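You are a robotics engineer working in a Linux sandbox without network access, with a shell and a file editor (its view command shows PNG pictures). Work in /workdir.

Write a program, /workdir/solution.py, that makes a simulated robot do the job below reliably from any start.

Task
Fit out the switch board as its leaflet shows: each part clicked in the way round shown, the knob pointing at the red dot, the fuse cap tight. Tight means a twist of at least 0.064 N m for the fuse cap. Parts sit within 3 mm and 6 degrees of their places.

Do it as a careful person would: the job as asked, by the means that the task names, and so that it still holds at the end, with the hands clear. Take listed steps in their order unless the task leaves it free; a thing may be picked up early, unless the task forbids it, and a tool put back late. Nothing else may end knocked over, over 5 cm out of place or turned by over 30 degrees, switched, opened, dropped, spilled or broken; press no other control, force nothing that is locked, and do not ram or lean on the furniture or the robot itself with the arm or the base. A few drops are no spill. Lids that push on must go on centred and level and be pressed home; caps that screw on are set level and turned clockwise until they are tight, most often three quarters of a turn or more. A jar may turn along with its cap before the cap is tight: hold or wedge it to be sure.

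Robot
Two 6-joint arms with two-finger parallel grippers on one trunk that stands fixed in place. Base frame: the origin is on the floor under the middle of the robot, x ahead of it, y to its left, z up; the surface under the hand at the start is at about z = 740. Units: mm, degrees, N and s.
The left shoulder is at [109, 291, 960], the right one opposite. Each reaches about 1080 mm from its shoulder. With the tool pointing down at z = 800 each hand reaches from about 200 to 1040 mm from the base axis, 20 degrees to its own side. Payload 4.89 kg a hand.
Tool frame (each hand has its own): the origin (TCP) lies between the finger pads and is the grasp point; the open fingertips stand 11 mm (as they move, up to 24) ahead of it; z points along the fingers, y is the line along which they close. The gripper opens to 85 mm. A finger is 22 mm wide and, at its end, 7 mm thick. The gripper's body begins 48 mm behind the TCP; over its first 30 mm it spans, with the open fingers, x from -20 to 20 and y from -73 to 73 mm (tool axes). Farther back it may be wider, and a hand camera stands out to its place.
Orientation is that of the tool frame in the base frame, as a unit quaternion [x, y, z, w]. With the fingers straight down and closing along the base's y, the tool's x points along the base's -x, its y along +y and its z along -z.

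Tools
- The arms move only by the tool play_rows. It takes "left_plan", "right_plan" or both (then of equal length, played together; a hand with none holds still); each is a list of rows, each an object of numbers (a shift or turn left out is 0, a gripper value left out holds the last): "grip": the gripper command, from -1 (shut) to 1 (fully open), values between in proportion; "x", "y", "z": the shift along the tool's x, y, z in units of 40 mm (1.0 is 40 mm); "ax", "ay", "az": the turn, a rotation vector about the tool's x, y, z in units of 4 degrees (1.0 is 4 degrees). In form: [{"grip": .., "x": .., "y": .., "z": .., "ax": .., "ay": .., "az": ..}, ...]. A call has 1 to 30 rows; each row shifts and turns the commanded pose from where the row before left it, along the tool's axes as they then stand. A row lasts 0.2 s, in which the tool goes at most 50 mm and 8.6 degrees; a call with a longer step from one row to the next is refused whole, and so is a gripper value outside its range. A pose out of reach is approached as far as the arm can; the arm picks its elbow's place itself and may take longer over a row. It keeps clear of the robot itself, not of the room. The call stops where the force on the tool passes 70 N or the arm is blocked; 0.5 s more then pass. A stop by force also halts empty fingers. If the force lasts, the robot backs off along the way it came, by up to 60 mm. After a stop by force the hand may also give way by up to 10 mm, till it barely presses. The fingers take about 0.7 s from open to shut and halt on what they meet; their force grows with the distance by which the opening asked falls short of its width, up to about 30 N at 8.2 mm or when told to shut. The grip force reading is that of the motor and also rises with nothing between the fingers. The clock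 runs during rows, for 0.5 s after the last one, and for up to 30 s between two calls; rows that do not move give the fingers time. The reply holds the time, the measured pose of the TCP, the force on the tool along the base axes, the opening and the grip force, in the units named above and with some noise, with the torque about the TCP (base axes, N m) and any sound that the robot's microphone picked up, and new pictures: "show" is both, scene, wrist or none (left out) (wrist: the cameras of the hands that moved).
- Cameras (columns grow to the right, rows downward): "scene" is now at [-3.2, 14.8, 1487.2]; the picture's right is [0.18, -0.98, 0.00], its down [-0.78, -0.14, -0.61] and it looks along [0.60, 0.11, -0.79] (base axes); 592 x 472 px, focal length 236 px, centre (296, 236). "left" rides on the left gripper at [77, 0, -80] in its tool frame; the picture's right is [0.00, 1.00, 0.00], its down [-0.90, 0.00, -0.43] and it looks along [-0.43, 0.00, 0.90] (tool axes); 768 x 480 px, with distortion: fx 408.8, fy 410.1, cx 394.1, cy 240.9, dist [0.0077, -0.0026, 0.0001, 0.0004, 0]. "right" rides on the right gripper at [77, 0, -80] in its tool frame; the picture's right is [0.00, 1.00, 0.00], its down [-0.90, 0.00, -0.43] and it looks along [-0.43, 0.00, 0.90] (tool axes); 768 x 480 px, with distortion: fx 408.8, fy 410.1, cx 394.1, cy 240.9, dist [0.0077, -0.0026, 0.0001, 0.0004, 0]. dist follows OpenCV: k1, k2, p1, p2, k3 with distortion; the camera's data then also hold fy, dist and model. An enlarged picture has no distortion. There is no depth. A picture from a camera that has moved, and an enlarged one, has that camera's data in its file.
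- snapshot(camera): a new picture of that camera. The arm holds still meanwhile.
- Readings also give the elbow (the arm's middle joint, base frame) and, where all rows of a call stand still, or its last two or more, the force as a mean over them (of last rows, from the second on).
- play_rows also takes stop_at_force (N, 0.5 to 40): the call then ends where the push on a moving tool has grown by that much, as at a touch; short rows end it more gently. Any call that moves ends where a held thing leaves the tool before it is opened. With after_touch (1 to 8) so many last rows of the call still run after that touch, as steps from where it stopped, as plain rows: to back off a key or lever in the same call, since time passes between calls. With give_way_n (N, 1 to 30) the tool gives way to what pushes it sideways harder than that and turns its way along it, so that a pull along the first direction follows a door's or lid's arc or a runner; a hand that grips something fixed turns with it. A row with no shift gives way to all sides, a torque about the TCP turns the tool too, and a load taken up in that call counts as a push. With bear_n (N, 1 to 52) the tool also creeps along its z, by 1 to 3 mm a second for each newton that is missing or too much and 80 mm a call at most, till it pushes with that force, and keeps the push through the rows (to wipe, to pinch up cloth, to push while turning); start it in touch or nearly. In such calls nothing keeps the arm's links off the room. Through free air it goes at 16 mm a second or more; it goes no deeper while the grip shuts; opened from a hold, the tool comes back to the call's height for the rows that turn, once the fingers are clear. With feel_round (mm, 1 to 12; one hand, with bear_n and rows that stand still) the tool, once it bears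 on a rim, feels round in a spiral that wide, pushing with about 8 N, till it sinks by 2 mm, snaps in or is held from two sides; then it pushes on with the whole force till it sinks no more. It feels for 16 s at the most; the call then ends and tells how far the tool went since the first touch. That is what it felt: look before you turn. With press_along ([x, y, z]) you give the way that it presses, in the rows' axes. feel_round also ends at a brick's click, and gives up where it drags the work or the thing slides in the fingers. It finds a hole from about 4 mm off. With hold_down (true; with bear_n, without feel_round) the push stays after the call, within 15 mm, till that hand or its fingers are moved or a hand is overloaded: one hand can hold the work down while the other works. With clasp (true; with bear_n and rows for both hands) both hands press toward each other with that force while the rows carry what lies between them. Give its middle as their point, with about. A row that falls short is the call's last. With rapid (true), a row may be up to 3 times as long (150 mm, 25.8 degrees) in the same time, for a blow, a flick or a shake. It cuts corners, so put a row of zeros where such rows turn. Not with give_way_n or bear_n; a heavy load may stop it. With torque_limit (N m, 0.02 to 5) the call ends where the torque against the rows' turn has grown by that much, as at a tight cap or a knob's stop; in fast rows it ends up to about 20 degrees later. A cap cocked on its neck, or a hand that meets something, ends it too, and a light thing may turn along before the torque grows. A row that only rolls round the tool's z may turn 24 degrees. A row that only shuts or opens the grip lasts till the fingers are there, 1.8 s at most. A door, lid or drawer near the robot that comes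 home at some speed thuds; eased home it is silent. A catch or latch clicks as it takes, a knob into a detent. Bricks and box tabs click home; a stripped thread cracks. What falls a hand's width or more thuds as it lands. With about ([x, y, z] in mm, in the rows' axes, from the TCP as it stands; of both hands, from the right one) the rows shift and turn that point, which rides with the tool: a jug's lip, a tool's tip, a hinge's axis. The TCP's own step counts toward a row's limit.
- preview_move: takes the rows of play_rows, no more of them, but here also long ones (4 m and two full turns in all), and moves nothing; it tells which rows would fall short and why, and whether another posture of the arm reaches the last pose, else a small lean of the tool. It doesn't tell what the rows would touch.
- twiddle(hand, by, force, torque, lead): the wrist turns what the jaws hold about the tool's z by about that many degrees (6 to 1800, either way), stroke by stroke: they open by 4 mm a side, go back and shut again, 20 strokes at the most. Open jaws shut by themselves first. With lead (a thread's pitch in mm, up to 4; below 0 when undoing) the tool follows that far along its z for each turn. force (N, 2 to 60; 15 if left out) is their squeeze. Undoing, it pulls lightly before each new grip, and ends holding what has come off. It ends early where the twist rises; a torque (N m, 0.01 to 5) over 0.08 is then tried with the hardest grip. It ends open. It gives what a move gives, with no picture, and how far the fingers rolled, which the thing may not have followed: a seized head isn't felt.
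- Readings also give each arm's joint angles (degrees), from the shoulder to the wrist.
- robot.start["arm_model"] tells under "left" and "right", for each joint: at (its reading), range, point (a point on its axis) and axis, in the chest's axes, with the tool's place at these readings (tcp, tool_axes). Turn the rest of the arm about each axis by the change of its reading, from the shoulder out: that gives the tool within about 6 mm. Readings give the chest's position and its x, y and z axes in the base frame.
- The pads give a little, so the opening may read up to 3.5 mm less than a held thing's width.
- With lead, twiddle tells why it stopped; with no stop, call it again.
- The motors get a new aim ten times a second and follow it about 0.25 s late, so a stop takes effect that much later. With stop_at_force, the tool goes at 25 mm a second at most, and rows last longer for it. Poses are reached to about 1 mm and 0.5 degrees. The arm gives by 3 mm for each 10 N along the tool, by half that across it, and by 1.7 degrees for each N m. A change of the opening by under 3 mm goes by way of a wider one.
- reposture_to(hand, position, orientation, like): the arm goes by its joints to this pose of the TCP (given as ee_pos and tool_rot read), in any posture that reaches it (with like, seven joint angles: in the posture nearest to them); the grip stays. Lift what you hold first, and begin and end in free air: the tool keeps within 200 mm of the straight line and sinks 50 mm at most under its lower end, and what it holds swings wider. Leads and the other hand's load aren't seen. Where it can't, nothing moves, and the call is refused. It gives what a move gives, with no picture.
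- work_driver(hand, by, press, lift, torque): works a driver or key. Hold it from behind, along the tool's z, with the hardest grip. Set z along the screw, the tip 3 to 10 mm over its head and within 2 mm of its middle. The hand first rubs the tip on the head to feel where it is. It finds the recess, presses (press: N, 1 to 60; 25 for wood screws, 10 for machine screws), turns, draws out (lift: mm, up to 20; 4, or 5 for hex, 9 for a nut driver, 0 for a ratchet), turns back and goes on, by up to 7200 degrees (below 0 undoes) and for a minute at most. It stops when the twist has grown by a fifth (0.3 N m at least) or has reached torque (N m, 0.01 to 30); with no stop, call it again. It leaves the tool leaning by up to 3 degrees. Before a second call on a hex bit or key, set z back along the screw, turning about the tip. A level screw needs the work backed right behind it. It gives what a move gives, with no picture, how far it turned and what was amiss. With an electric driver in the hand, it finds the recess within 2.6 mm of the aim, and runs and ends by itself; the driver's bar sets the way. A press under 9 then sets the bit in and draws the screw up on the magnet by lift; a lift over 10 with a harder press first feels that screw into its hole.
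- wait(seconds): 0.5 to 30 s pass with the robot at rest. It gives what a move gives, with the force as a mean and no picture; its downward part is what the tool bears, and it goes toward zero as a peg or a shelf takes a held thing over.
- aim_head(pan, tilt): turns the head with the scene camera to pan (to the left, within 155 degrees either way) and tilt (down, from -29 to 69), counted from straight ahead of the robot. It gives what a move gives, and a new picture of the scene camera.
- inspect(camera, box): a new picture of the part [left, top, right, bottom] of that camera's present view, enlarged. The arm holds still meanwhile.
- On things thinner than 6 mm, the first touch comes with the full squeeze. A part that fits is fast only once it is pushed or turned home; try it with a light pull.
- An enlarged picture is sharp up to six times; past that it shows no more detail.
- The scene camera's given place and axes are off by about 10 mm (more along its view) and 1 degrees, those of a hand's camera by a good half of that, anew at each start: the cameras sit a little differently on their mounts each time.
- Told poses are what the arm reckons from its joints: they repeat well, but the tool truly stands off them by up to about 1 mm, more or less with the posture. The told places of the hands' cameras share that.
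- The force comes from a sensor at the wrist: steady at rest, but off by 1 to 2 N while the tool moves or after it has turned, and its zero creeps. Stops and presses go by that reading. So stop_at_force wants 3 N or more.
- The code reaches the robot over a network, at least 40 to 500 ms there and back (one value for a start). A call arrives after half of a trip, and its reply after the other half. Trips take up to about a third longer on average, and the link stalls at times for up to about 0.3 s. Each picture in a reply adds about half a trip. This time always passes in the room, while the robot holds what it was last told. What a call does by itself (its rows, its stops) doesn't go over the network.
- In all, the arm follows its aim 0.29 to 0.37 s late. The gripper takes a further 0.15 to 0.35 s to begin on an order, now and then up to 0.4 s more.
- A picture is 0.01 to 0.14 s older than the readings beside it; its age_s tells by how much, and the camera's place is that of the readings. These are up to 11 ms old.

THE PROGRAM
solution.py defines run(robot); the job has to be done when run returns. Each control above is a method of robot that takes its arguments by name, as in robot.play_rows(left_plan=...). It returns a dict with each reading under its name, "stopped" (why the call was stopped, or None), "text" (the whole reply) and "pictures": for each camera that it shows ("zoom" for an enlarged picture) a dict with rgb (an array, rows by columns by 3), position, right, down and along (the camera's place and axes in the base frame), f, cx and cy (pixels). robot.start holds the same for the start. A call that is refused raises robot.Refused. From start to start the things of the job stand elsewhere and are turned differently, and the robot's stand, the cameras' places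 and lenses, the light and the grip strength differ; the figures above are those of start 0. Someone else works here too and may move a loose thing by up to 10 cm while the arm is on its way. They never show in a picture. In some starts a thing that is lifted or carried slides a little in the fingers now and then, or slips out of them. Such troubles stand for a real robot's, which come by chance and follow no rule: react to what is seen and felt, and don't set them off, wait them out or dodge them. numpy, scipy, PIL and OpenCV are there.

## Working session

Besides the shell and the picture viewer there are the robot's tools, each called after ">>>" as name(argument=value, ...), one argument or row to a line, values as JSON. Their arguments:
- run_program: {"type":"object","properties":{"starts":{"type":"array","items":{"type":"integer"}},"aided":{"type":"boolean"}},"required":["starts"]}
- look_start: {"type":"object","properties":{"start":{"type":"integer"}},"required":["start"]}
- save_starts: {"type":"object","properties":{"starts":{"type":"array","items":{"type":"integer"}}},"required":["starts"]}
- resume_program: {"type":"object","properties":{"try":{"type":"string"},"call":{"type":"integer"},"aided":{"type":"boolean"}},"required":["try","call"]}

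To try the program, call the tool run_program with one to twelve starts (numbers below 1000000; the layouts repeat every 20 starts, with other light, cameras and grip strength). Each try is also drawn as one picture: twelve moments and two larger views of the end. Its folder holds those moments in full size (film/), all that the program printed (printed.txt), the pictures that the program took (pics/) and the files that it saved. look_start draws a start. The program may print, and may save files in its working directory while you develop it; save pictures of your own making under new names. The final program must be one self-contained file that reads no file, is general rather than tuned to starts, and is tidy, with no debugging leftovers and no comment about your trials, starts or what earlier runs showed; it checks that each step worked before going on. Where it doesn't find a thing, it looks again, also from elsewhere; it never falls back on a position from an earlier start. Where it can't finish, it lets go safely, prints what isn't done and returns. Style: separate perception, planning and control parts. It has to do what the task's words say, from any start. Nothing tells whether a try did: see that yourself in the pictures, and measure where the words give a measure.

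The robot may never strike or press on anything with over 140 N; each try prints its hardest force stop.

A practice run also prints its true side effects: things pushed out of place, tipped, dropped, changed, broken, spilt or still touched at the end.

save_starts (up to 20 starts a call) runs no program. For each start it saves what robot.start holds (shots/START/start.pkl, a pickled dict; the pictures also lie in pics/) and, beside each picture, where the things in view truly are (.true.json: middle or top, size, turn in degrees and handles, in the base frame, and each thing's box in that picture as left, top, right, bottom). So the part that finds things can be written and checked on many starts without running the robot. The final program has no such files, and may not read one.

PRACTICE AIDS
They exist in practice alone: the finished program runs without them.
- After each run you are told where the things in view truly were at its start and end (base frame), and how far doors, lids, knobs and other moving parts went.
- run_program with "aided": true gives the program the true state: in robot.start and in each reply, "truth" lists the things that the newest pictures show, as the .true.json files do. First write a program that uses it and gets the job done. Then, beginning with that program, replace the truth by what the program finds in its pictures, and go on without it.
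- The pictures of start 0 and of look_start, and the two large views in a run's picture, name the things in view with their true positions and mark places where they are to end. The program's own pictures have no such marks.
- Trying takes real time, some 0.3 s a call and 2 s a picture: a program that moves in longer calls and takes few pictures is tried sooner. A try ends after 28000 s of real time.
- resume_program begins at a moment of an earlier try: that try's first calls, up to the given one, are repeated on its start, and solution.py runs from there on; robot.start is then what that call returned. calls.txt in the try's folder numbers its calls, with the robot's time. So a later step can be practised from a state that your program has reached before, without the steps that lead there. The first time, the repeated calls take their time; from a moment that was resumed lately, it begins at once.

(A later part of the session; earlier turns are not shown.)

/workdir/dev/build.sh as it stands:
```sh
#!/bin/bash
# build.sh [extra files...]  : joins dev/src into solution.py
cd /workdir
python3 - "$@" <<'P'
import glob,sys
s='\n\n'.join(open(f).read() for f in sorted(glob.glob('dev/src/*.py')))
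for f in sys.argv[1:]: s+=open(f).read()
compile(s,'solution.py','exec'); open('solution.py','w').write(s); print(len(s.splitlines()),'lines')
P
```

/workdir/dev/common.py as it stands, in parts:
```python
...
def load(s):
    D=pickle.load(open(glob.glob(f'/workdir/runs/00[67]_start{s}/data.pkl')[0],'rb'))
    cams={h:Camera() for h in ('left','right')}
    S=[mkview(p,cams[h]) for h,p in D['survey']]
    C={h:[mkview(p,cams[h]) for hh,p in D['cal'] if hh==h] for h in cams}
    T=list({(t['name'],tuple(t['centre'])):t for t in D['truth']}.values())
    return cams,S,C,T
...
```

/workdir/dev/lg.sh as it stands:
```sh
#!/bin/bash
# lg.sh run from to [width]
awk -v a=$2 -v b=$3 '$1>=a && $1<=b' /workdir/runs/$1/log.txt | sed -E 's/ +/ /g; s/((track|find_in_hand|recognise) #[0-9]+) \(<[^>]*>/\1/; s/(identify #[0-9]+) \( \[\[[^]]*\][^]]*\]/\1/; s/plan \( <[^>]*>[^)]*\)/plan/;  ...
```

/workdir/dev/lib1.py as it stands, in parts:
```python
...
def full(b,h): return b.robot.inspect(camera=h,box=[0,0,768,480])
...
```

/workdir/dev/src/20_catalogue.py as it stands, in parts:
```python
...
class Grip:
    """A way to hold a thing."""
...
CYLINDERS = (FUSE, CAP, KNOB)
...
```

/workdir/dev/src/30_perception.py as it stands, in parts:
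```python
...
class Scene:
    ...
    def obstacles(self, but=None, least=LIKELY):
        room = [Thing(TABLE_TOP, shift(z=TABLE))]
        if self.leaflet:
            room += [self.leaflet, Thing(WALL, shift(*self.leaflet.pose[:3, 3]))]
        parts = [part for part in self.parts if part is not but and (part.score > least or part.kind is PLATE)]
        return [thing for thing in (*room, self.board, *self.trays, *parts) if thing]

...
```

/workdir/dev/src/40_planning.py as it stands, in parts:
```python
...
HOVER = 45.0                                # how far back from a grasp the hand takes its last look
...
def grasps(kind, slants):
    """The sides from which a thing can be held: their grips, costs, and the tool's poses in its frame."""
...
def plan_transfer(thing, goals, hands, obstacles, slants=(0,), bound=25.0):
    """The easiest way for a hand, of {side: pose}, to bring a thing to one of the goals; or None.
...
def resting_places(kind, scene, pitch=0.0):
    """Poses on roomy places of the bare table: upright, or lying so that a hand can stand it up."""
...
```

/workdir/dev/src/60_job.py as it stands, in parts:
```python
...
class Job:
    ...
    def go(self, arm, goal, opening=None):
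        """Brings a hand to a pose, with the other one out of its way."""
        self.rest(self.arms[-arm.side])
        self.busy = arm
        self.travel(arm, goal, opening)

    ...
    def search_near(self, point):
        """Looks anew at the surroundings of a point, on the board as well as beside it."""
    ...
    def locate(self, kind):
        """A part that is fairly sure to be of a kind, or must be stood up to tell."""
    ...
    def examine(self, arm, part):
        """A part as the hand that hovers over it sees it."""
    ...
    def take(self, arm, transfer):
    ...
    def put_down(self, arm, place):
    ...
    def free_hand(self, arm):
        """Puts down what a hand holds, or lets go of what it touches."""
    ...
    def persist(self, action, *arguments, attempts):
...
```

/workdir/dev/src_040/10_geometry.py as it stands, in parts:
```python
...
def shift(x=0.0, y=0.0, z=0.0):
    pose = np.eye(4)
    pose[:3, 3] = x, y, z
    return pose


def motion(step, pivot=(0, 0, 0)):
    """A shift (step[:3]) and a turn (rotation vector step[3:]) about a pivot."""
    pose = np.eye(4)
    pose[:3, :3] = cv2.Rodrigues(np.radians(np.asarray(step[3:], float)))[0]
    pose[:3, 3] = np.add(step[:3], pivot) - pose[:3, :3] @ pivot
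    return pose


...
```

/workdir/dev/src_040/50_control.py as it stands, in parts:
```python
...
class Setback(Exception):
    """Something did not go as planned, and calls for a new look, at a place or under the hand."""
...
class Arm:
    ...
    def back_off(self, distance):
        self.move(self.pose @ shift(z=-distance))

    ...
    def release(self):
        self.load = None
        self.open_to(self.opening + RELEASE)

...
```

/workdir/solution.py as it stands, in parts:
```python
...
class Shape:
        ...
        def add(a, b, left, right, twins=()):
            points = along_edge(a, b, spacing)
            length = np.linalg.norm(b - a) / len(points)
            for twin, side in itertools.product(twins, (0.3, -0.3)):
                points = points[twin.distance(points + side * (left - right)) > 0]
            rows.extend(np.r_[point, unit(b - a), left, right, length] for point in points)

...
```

```bash
cd /workdir && cat > dev/endgrip.py <<'E'


# ---- practice: lays each round part down, then moves it twice by its ends
def _carry_out(s):
    s.persist(s.get_bearings, attempts=3)
    for done,kind in zip((11,12,13),CYLINDERS):
        s.done=done; full=kind.grips; e=full[-1]
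        for stage in range(4):
            if stage:
                ends=Grip(e.point,e.yaws,e.width,e.depths[-1:] if stage>1 else e.depths,0,90,e.pitches,((0,),(8,-8),(10,-10))[stage-1])
                kind.grips=(Grip(full[0].point,full[0].yaws,full[0].width,full[0].depths,100),ends); grasps.cache_clear()
            try:
                part=s.locate(kind)
                for again in (0,1):
                    hands={side:arm.pose for side,arm in s.arms.items()}
                    t=plan_transfer(part,resting_places(kind,s.scene,88),hands,s.scene.obstacles(part),(0,),40.0)
                    if not t: raise Setback('no plan')
                    arm=s.arms[t.side]; s.go(arm,t.pick@shift(z=-HOVER),t.opening)
                    if not again: part=s.examine(arm,part)
                s.take(arm,t); w=arm.opening; s.put_down(arm,t.place)
                print(kind.name,stage,'ok width',t.width,w,'tilt',round(part.tilt))
            except Setback as x:
                print(kind.name,stage,'FAILED',x); s.free_hand(s.busy); s.search_near(s.busy.fingertips)
Job.carry_out=_carry_out
E
dev/build.sh dev/debug.py dev/endgrip.py
```

```text
2361 lines
```

>>> run_program(
  starts=[47,55],
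  aided=true,
)

```text
start 47: the program ran to its end; ended at 1064 s after 363 calls; force stops 0; side effects: none; picture: runs/042_start47/film.png
truly, at the start (base frame, mm): mounting panel middle [724.0, 70.0, 768.0], turned -92.0 degrees; white fuse middle [633.0, -225.0, 760.0], turned -90.0 degrees; light switch middle [695.0, 385.0, 762.0], turned 4.0 degrees; light switch middle [618.0, 327.0, 762.0], turned 102.0 degrees; light switch middle [805.0, 352.0, 762.0], turned 66.0 degrees; light switch middle [724.0, 260.0, 762.0], turned -90.0 degrees; fan regulator middle [532.0, 165.0, 760.0], turned 53.0 degrees; fuse holder middle [464.0, 311.0, 759.0], turned -15.0 degrees; indicator lamp middle [803.0, 534.0, 757.0], turned 34.0 degrees; power switch middle [711.0, 306.0, 762.0], turned 126.0 degrees; socket module middle [841.0, 264.0, 760.0], turned 90.0 degrees; blank module middle [780.0, 419.0, 760.0], turned -126.0 degrees; fuse cap middle [545.0, -318.0, 749.0], turned -56.0 degrees; face plate middle [802.0, -281.0, 760.0], turned -24.0 degrees; regulator knob middle [527.0, -115.0, 747.0], turned -42.0 degrees; white parts tray middle [728.0, -225.0, 749.0], turned -90.0 degrees
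truly, at the end (base frame, mm): mounting panel middle [754.0, 71.0, 768.0], turned -91.0 degrees; light switch middle [695.0, 385.0, 762.0], turned 4.0 degrees; light switch middle [618.0, 327.0, 762.0], turned 102.0 degrees; light switch middle [805.0, 352.0, 762.0], turned 66.0 degrees; light switch middle [724.0, 260.0, 762.0], turned -90.0 degrees; fan regulator middle [532.0, 165.0, 760.0], turned 53.0 degrees; fuse holder middle [464.0, 311.0, 759.0], turned -15.0 degrees; indicator lamp middle [803.0, 534.0, 757.0], turned 34.0 degrees; power switch middle [711.0, 306.0, 762.0], turned 126.0 degrees; socket module middle [841.0, 264.0, 760.0], turned 90.0 degrees; blank module middle [780.0, 419.0, 760.0], turned -126.0 degrees; fuse cap middle [463.0, 118.0, 749.0], turned -32.0 degrees; face plate middle [803.0, -282.0, 760.0], turned -24.0 degrees; regulator knob middle [503.0, 38.0, 754.0], turned 30.0 degrees; green duster middle [648.0, 604.0, 753.0], its own corners [[602.0, 544.0, 746.0], [615.0, 552.0, 753.0], [589.0, 569.0, 747.0], [645.0, 537.0, 753.0]], 29% lying open; yellow cloth middle [668.0, -502.0, 759.0], its own corners [[765.0, -576.0, 741.0], [721.0, -481.0, 741.0], [555.0, -411.0, 741.0], [694.0, -498.0, 787.0]], 27% lying open
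fuse 0 FAILED the fingers shut to 0.0 mm on the fuse
fuse 1 FAILED no fuse is to be found
fuse 2 FAILED no plan
fuse 3 FAILED no plan
fuse cap 0 ok width 18.6 18.7 tilt 0
fuse cap 1 ok width 18.0 18.0 tilt 90
fuse cap 2 ok width 18.0 18.0 tilt 90
fuse cap 3 ok width 18.0 18.0 tilt 90
regulator knob 0 ok width 26.9 26.9 tilt 0
regulator knob 1 ok width 15.0 14.9 tilt 90
regulator knob 2 ok width 15.0 15.1 tilt 90
regulator knob 3 ok width 15.0 15.1 tilt 87
All parts are fitted, the fuse cap is tight and the knob points at the red dot.

start 55: the program ran to its end; ended at 1234 s after 414 calls; force stops 0; side effects: none; picture: runs/042_start55/film.png
truly, at the start (base frame, mm): mounting panel middle [631.0, 62.0, 768.0], turned -161.0 degrees; white fuse middle [683.0, -225.0, 760.0], turned -90.0 degrees; light switch middle [604.0, 458.0, 758.0], turned -152.0 degrees; light switch middle [591.0, 258.0, 758.0], turned -145.0 degrees; light switch middle [774.0, 367.0, 762.0], turned -90.0 degrees; light switch middle [774.0, 260.0, 762.0], turned -90.0 degrees; fan regulator middle [854.0, 86.0, 760.0], turned -95.0 degrees; fuse holder middle [794.0, 494.0, 759.0], turned 129.0 degrees; indicator lamp middle [849.0, 366.0, 761.0], turned 107.0 degrees; power switch middle [795.0, 307.0, 762.0], turned 86.0 degrees; socket module middle [859.0, -50.0, 756.0], turned 113.0 degrees; blank module middle [818.0, 176.0, 756.0], turned -172.0 degrees; fuse cap middle [572.0, -338.0, 749.0], turned -166.0 degrees; face plate middle [818.0, -225.0, 760.0], turned -90.0 degrees; regulator knob middle [567.0, -120.0, 747.0], turned 155.0 degrees; white parts tray middle [778.0, -225.0, 749.0], turned -90.0 degrees
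truly, at the end (base frame, mm): mounting panel middle [631.0, 62.0, 768.0], turned -161.0 degrees; light switch middle [604.0, 458.0, 758.0], turned -152.0 degrees; light switch middle [591.0, 258.0, 758.0], turned -145.0 degrees; light switch middle [774.0, 367.0, 762.0], turned -90.0 degrees; light switch middle [774.0, 260.0, 762.0], turned -90.0 degrees; fan regulator middle [854.0, 86.0, 760.0], turned -95.0 degrees; fuse holder middle [794.0, 494.0, 759.0], turned 129.0 degrees; indicator lamp middle [849.0, 366.0, 761.0], turned 107.0 degrees; power switch middle [795.0, 307.0, 762.0], turned 86.0 degrees; socket module middle [859.0, -50.0, 756.0], turned 113.0 degrees; blank module middle [818.0, 176.0, 756.0], turned -172.0 degrees; face plate middle [814.0, -226.0, 760.0], turned -90.0 degrees; regulator knob middle [547.0, -200.0, 753.0], turned 60.0 degrees; green duster middle [698.0, 604.0, 753.0], its own corners [[652.0, 544.0, 746.0], [665.0, 552.0, 753.0], [639.0, 569.0, 747.0], [695.0, 537.0, 753.0]], 29% lying open; yellow cloth middle [718.0, -502.0, 759.0], its own corners [[815.0, -576.0, 741.0], [771.0, -481.0, 741.0], [605.0, -411.0, 741.0], [744.0, -498.0, 787.0]], 27% lying open
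fuse 0 FAILED the fingers shut to 0.0 mm on the fuse
fuse 1 FAILED no plan
fuse 2 FAILED no fuse is to be found
fuse 3 FAILED no plan
fuse cap 0 ok width 18.6 18.8 tilt 0
fuse cap 1 ok width 18.0 18.2 tilt 90
fuse cap 2 ok width 18.0 18.2 tilt 90
fuse cap 3 ok width 18.0 18.2 tilt 90
regulator knob 0 ok width 26.9 26.7 tilt 0
regulator knob 1 ok width 15.0 14.9 tilt 86
regulator knob 2 ok width 15.0 14.9 tilt 90
regulator knob 3 ok width 15.0 14.9 tilt 90
All parts are fitted, the fuse cap is tight and the knob points at the red dot.
```

```bash
cd /workdir && for s in 47 55; do dev/lg.sh 042_start$s 50 75 330 | grep -v "track\|confirm_board\|find_board\|find_parts\|identify" | cut -c1-200 | head -12; echo; done
```

```text
51 feel (R [[753.9 70.7 812.8] y83.6 t0.0] 5) -> True at [0.3 0.2 8. ] [ 0.4 -0.1 0.1] F[0.0, 0.1, 1.2] 
51 calibrate #4 ( (v1 v2 v3 v4 v5 v17 v18 v19 v20 v21 v22) <P [753.9 70.7 740. ] y-91.0 t0.0 s0.52> 8) -> <P [753.9 70.7 740. ] y-91.0 t0.0 s0.52> [-3.2 -3.9 3.6] [0.2 0.3 0.3] lev 0.0 
51 find_plate #5 ( (v1 v2 v3 v4 v5 v6 v7 v8 v9 v10 v11 v12 v13 v14 v15 v16 v17 v18 v19 v20 v21 v22)) -> None (<face plate [ 802.6 -281.4 755.8] y-204.2 t1.5 s0.70>) cpu1.8
51 find_trays #6 ( (v1 v2 v3 v4 v5 v6 v7 v8 v9 v10 v11 v12 v13 v14 v15 v16 v17 v18 v19 v20 v21 v22)) -> None (<P [753.9 70.7 740. ] y-91.0 t0.0 s0.52> <leaflet [984.4 87.9 740.3] y-89.4 t0.2 s0.80> <m
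53 recognise #8 v23) -> <fuse [ 633.5 -224.5 744. ] y-104.1 t0.0 s0.73> TRUE white fuse d[ 0.5 0.5 -0. ] y-90.0 t0 chkTrue 
56 feel (R [[ 633.1 -202.1 779.1] y90.9 t45.0] 5) -> False at [-0.1 1. 0. ] [-0.1 -0.1 -0. ] F[-0.4, 0.1, 0.7] 
57 SETBACK the fingers shut to 0.0 mm on the fuse
66 >> inspect ( <fuse cap [ 750.2 -510.2 740. ] y8.0 t0.0 s0.31> 0.42)
72 >> inspect ( <light switch [723.8 260.2 744. ] y-90.1 t0.0 s0.89> 0.42)

51 feel (R [[631.6 62.2 812.8] y84.6 t0.0] 5) -> True at [-0.1 0.6 8. ] [-0.2 0.3 -0.1] F[0.1, -0.3, 0.0] 
51 calibrate #4 ( (v1 v2 v3 v4 v5 v17 v18 v19 v20 v21 v22) <P [631.6 62.2 740. ] y-160.8 t0.0 s0.92> 8) -> <P [631.6 62.2 740. ] y-160.8 t0.0 s0.93> [-1.3 -2.4 7.7] [-0.2 0.3 -0.4] lev 0.0 
51 find_plate #5 ( (v1 v2 v3 v4 v5 v6 v7 v8 v9 v10 v11 v12 v13 v14 v15 v16 v17 v18 v19 v20 v21 v22)) -> None (<face plate [ 818.2 -225.2 755.4] y89.8 t0.4 s0.66>) cpu1.9
51 find_trays #6 ( (v1 v2 v3 v4 v5 v6 v7 v8 v9 v10 v11 v12 v13 v14 v15 v16 v17 v18 v19 v20 v21 v22)) -> None (<P [631.6 62.2 740. ] y-160.8 t0.0 s0.93> <leaflet [1046.3 9.5 740.1] y-89.3 t0.1 s0.78> <
53 recognise #8 v23) -> <fuse [ 683.2 -223.9 744. ] y-95.5 t0.0 s0.63> TRUE white fuse d[ 0.2 1.1 -0. ] y-90.0 t0 chkTrue 
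56 feel (R [[ 685.4 -201.6 779.1] y84.5 t45.0] 5) -> False at [0. 0.6 0.1] [ 0.3 -0.1 0.1] F[0.0, 0.3, 1.0] 
57 SETBACK the fingers shut to 0.0 mm on the fuse
65 >> inspect ( <fuse [ 730.2 -137.8 747.1] y-257.1 t90.0 s0.38> 0.42)
71 >> inspect ( <blank module [818.2 175.5 740. ] y8.5 t0.0 s0.52> 0.42)
```

```bash
cd /workdir && python3 - <<'E'
s=open('dev/endgrip.py').read()
s=s.replace("zip((11,12,13),CYLINDERS)","zip((11,),CYLINDERS)").replace("range(4):","(0,1,2,3,3,2):")
s=s.replace("resting_places(kind,s.scene,88)","resting_places(kind,s.scene,88 if stage else 0)")
s=s.replace("s.take(arm,t); w=arm.opening; s.put_down(arm,t.place)","""s.take(arm,t); w=arm.opening
                if stage: s.put_down(arm,t.place)
                else:
                    foot=(t.place@arm.load.pose)[:3,3]; s.go(arm,shift(z=3)@motion((0,0,0,0,35,0),foot)@t.place); arm.release(); arm.back_off(40); s.search_near(foot)""")
open('dev/endgrip.py','w').write(s)
E
dev/build.sh dev/debug.py dev/endgrip.py
```

```text
2364 lines
```

>>> run_program(
  starts=[47,55],
  aided=true,
)

```text
start 47: the program ran to its end; ended at 353 s after 153 calls; force stops 0; side effects: none; picture: runs/043_start47/film.png
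truly, at the start (base frame, mm): mounting panel middle [724.0, 70.0, 768.0], turned -92.0 degrees; white fuse middle [633.0, -225.0, 760.0], turned -90.0 degrees; light switch middle [695.0, 385.0, 762.0], turned 4.0 degrees; light switch middle [618.0, 327.0, 762.0], turned 102.0 degrees; light switch middle [805.0, 352.0, 762.0], turned 66.0 degrees; light switch middle [724.0, 260.0, 762.0], turned -90.0 degrees; fan regulator middle [532.0, 165.0, 760.0], turned 53.0 degrees; fuse holder middle [464.0, 311.0, 759.0], turned -15.0 degrees; indicator lamp middle [803.0, 534.0, 757.0], turned 34.0 degrees; power switch middle [711.0, 306.0, 762.0], turned 126.0 degrees; socket module middle [841.0, 264.0, 760.0], turned 90.0 degrees; blank module middle [780.0, 419.0, 760.0], turned -126.0 degrees; fuse cap middle [545.0, -318.0, 749.0], turned -56.0 degrees; face plate middle [802.0, -281.0, 760.0], turned -24.0 degrees; regulator knob middle [527.0, -115.0, 747.0], turned -42.0 degrees; white parts tray middle [728.0, -225.0, 749.0], turned -90.0 degrees
truly, at the end (base frame, mm): mounting panel middle [724.0, 70.0, 768.0], turned -92.0 degrees; white fuse middle [425.0, -26.0, 743.0], turned 124.0 degrees; light switch middle [695.0, 385.0, 762.0], turned 4.0 degrees; light switch middle [618.0, 327.0, 762.0], turned 102.0 degrees; light switch middle [805.0, 352.0, 762.0], turned 66.0 degrees; light switch middle [724.0, 260.0, 762.0], turned -90.0 degrees; fan regulator middle [532.0, 165.0, 760.0], turned 53.0 degrees; fuse holder middle [464.0, 311.0, 759.0], turned -15.0 degrees; indicator lamp middle [803.0, 534.0, 757.0], turned 34.0 degrees; power switch middle [711.0, 306.0, 762.0], turned 126.0 degrees; socket module middle [841.0, 264.0, 760.0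], turned 90.0 degrees; blank module middle [780.0, 419.0, 760.0], turned -126.0 degrees; fuse cap middle [545.0, -318.0, 749.0], turned -56.0 degrees; face plate middle [802.0, -281.0, 760.0], turned -24.0 degrees; regulator knob middle [527.0, -115.0, 747.0], turned -42.0 degrees; green duster middle [648.0, 604.0, 753.0], its own corners [[602.0, 544.0, 746.0], [615.0, 552.0, 753.0], [589.0, 569.0, 747.0], [645.0, 537.0, 753.0]], 29% lying open
fuse 0 ok width 6.2 6.0 tilt 0
fuse 1 FAILED the fingers shut to 0.0 mm on the fuse
fuse 2 ok width 32.0 31.9 tilt 90
fuse 3 ok width 32.0 31.9 tilt 90
fuse 3 ok width 32.0 31.9 tilt 90
fuse 2 ok width 32.0 31.9 tilt 90
All parts are fitted, the fuse cap is tight and the knob points at the red dot.

start 55: the program ran to its end; ended at 383 s after 156 calls; force stops 0; side effects: none; picture: runs/043_start55/film.png
truly, at the start (base frame, mm): mounting panel middle [631.0, 62.0, 768.0], turned -161.0 degrees; white fuse middle [683.0, -225.0, 760.0], turned -90.0 degrees; light switch middle [604.0, 458.0, 758.0], turned -152.0 degrees; light switch middle [591.0, 258.0, 758.0], turned -145.0 degrees; light switch middle [774.0, 367.0, 762.0], turned -90.0 degrees; light switch middle [774.0, 260.0, 762.0], turned -90.0 degrees; fan regulator middle [854.0, 86.0, 760.0], turned -95.0 degrees; fuse holder middle [794.0, 494.0, 759.0], turned 129.0 degrees; indicator lamp middle [849.0, 366.0, 761.0], turned 107.0 degrees; power switch middle [795.0, 307.0, 762.0], turned 86.0 degrees; socket module middle [859.0, -50.0, 756.0], turned 113.0 degrees; blank module middle [818.0, 176.0, 756.0], turned -172.0 degrees; fuse cap middle [572.0, -338.0, 749.0], turned -166.0 degrees; face plate middle [818.0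, -225.0, 760.0], turned -90.0 degrees; regulator knob middle [567.0, -120.0, 747.0], turned 155.0 degrees; white parts tray middle [778.0, -225.0, 749.0], turned -90.0 degrees
truly, at the end (base frame, mm): mounting panel middle [631.0, 62.0, 768.0], turned -161.0 degrees; white fuse middle [466.0, -140.0, 743.0], turned -82.0 degrees; light switch middle [604.0, 458.0, 758.0], turned -152.0 degrees; light switch middle [591.0, 258.0, 758.0], turned -145.0 degrees; light switch middle [774.0, 367.0, 762.0], turned -90.0 degrees; light switch middle [774.0, 260.0, 762.0], turned -90.0 degrees; fan regulator middle [854.0, 86.0, 760.0], turned -95.0 degrees; fuse holder middle [794.0, 494.0, 759.0], turned 129.0 degrees; indicator lamp middle [849.0, 366.0, 761.0], turned 107.0 degrees; power switch middle [795.0, 307.0, 762.0], turned 86.0 degrees; socket module middle [859.0, -50.0, 756.0], turned 113.0 degrees; blank module middle [818.0, 176.0, 756.0], turned -172.0 degrees; face plate middle [818.0, -225.0, 760.0], turned -90.0 degrees; regulator knob middle [567.0, -120.0, 747.0], turned 155.0 degrees; green duster middle [698.0, 604.0, 753.0], its own corners [[652.0, 544.0, 746.0], [665.0, 552.0, 753.0], [639.0, 569.0, 747.0], [695.0, 537.0, 753.0]], 29% lying open; yellow cloth middle [718.0, -502.0, 759.0], its own corners [[815.0, -576.0, 741.0], [771.0, -481.0, 741.0], [605.0, -411.0, 741.0], [744.0, -498.0, 787.0]], 27% lying open
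fuse 0 ok width 6.2 5.9 tilt 0
fuse 1 ok width 32.0 32.0 tilt 90
fuse 2 FAILED the fingers shut to 0.0 mm on the fuse
fuse 3 ok width 32.0 32.0 tilt 90
fuse 3 ok width 32.0 32.0 tilt 90
fuse 2 ok width 32.0 32.3 tilt 90
All parts are fitted, the fuse cap is tight and the knob points at the red dot.
```

```bash
cd /workdir && dev/build.sh && cp solution.py dev/final_044.py && rm -rf dev/src_044 && cp -r dev/src dev/src_044 && awk 'length>120{print FNR": "length}' solution.py; grep -n "print(\|open(\|pickle\|truth\|TODO\|debug\|trial" solution.py; python3 - <<'E'
import ast,re
s=open('/workdir/solution.py').read(); t=ast.parse(s)
names=set()
for n in ast.walk(t):
    if isinstance(n,(ast.FunctionDef,ast.ClassDef)): names.add(n.name)
    if isinstance(n,(ast.Import,ast.ImportFrom)): names|={a.asname or a.name for a in n.names}
for n in t.body:
    if isinstance(n,ast.Assign): names|={x.id for tt in n.targets for x in ast.walk(tt) if isinstance(x,ast.Name)}
print('unused',[n for n in names if len(re.findall(r'\b'+n+r'\b',s))<2])
E
sed -n 1,26p solution.py; grep -n "#" solution.py | grep -v "# ====" | cut -c1-150 | sed -E 's/^([0-9]+):.*# /\1 /' | tr '\n' ';' | cut -c1-3500
```

```text
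2244 lines
2215:                    print(f"Looking again because {setback}.")
2240:        print("All parts are fitted, the fuse cap is tight and the knob points at the red dot.")
2242:        print(f"Stopped because {setback}. Not fitted: {', '.join(kind.name for kind in job.wanted)}.")
unused ['run']
"""Fits out the switch board in the order of its leaflet.

The file has five parts: geometry and the catalogue of shapes, perception,
planning, control, and the job that ties them together.  Lengths are in mm,
angles in degrees, and poses are 4 x 4 matrices in the base frame.
"""
import contextlib
import functools
import itertools
import re
from dataclasses import dataclass

import cv2
import numpy as np
from scipy import ndimage
from scipy.optimize import least_squares
from scipy.spatial import cKDTree
from scipy.spatial.transform import Rotation

# =============================================================================
# Geometry
# =============================================================================

UP = np.array([0.0, 0.0, 1.0])


21 Geometry;232 Catalogue: what the things look like, and where the leaflet puts them;239 shows whatever is round it;242 a module sinks into its slot up to its head;246 across the leaflet;247 in the frame of its tray;254 what lies between the pads;255 0 closes along the thing's y;256 the most that the pads may meet;257 how far the fingertips may pass the point, best first;259 90 closes along its z;270 the turns about z that leave it the same;278 seen from close by;404 from the leaflet;406 The leaflet's steps 2 to 6 as (kind, column, row), with the panel's arrow along +y.;416 its pose in the frame of the panel;417 how far above its seat it begins to enter;418 how far above its seat it may be let go;419 with which it is pressed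 home;468 Perception;476 from the poses that the arm tells to those over the table;477 the camera's error on its mount;478 against its colour cast;494 the slope of an edge that is just made out;495 things that may hide others;753 the likeness of a top that has no pattern, or is not seen;891 freedoms of a thing that lies flat on a known floor;892 of one that lies nearly so;893 and of one that has fallen anyhow;894 scores of things;895 stands for the table and the trays alike;983 how many false places may look likelier than a true one;1006 its shadow may have drawn the outline aside;1032 several close views outweigh one;1138 so free a fit flatters;1219 places where the present step's part was sought in vain;1271 it may lean on the board;1322 Planning;1327 the hand camera, in the tool frame;1328 the middle of what it sees past the fingers;1329 clear of everything but the leaflet;1330 how far back from a grasp the hand takes its last look;1331 how much the fingers open to let go;1332 of the pads, for a thing that is hard to get at;1368 How far it is from being stretched out, folded up, at the trunk or at the other arm.;1372 the camera at the forearm;1520 the tool's pose in the frame of the thing;1605 Control;1609 how far a hand travels on before it notes a loss;1628 what it holds, in the tool frame;1629 and how wide that is;1779 The job;1782 N m;1784 distances from which a hand looks;1785 a spiral;1792 the arm that was last sent somewhere;1794 how many of the steps;1795 whether the present step's part stands in its seat;1796 and whether it has been seen there;1797 snaps of parts that proved to be home without one;1800 ---- moving and looking;1879 ---- finding parts;1956 ---- taking parts;2028 ---- fitting parts;2158 ---- the whole;
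```

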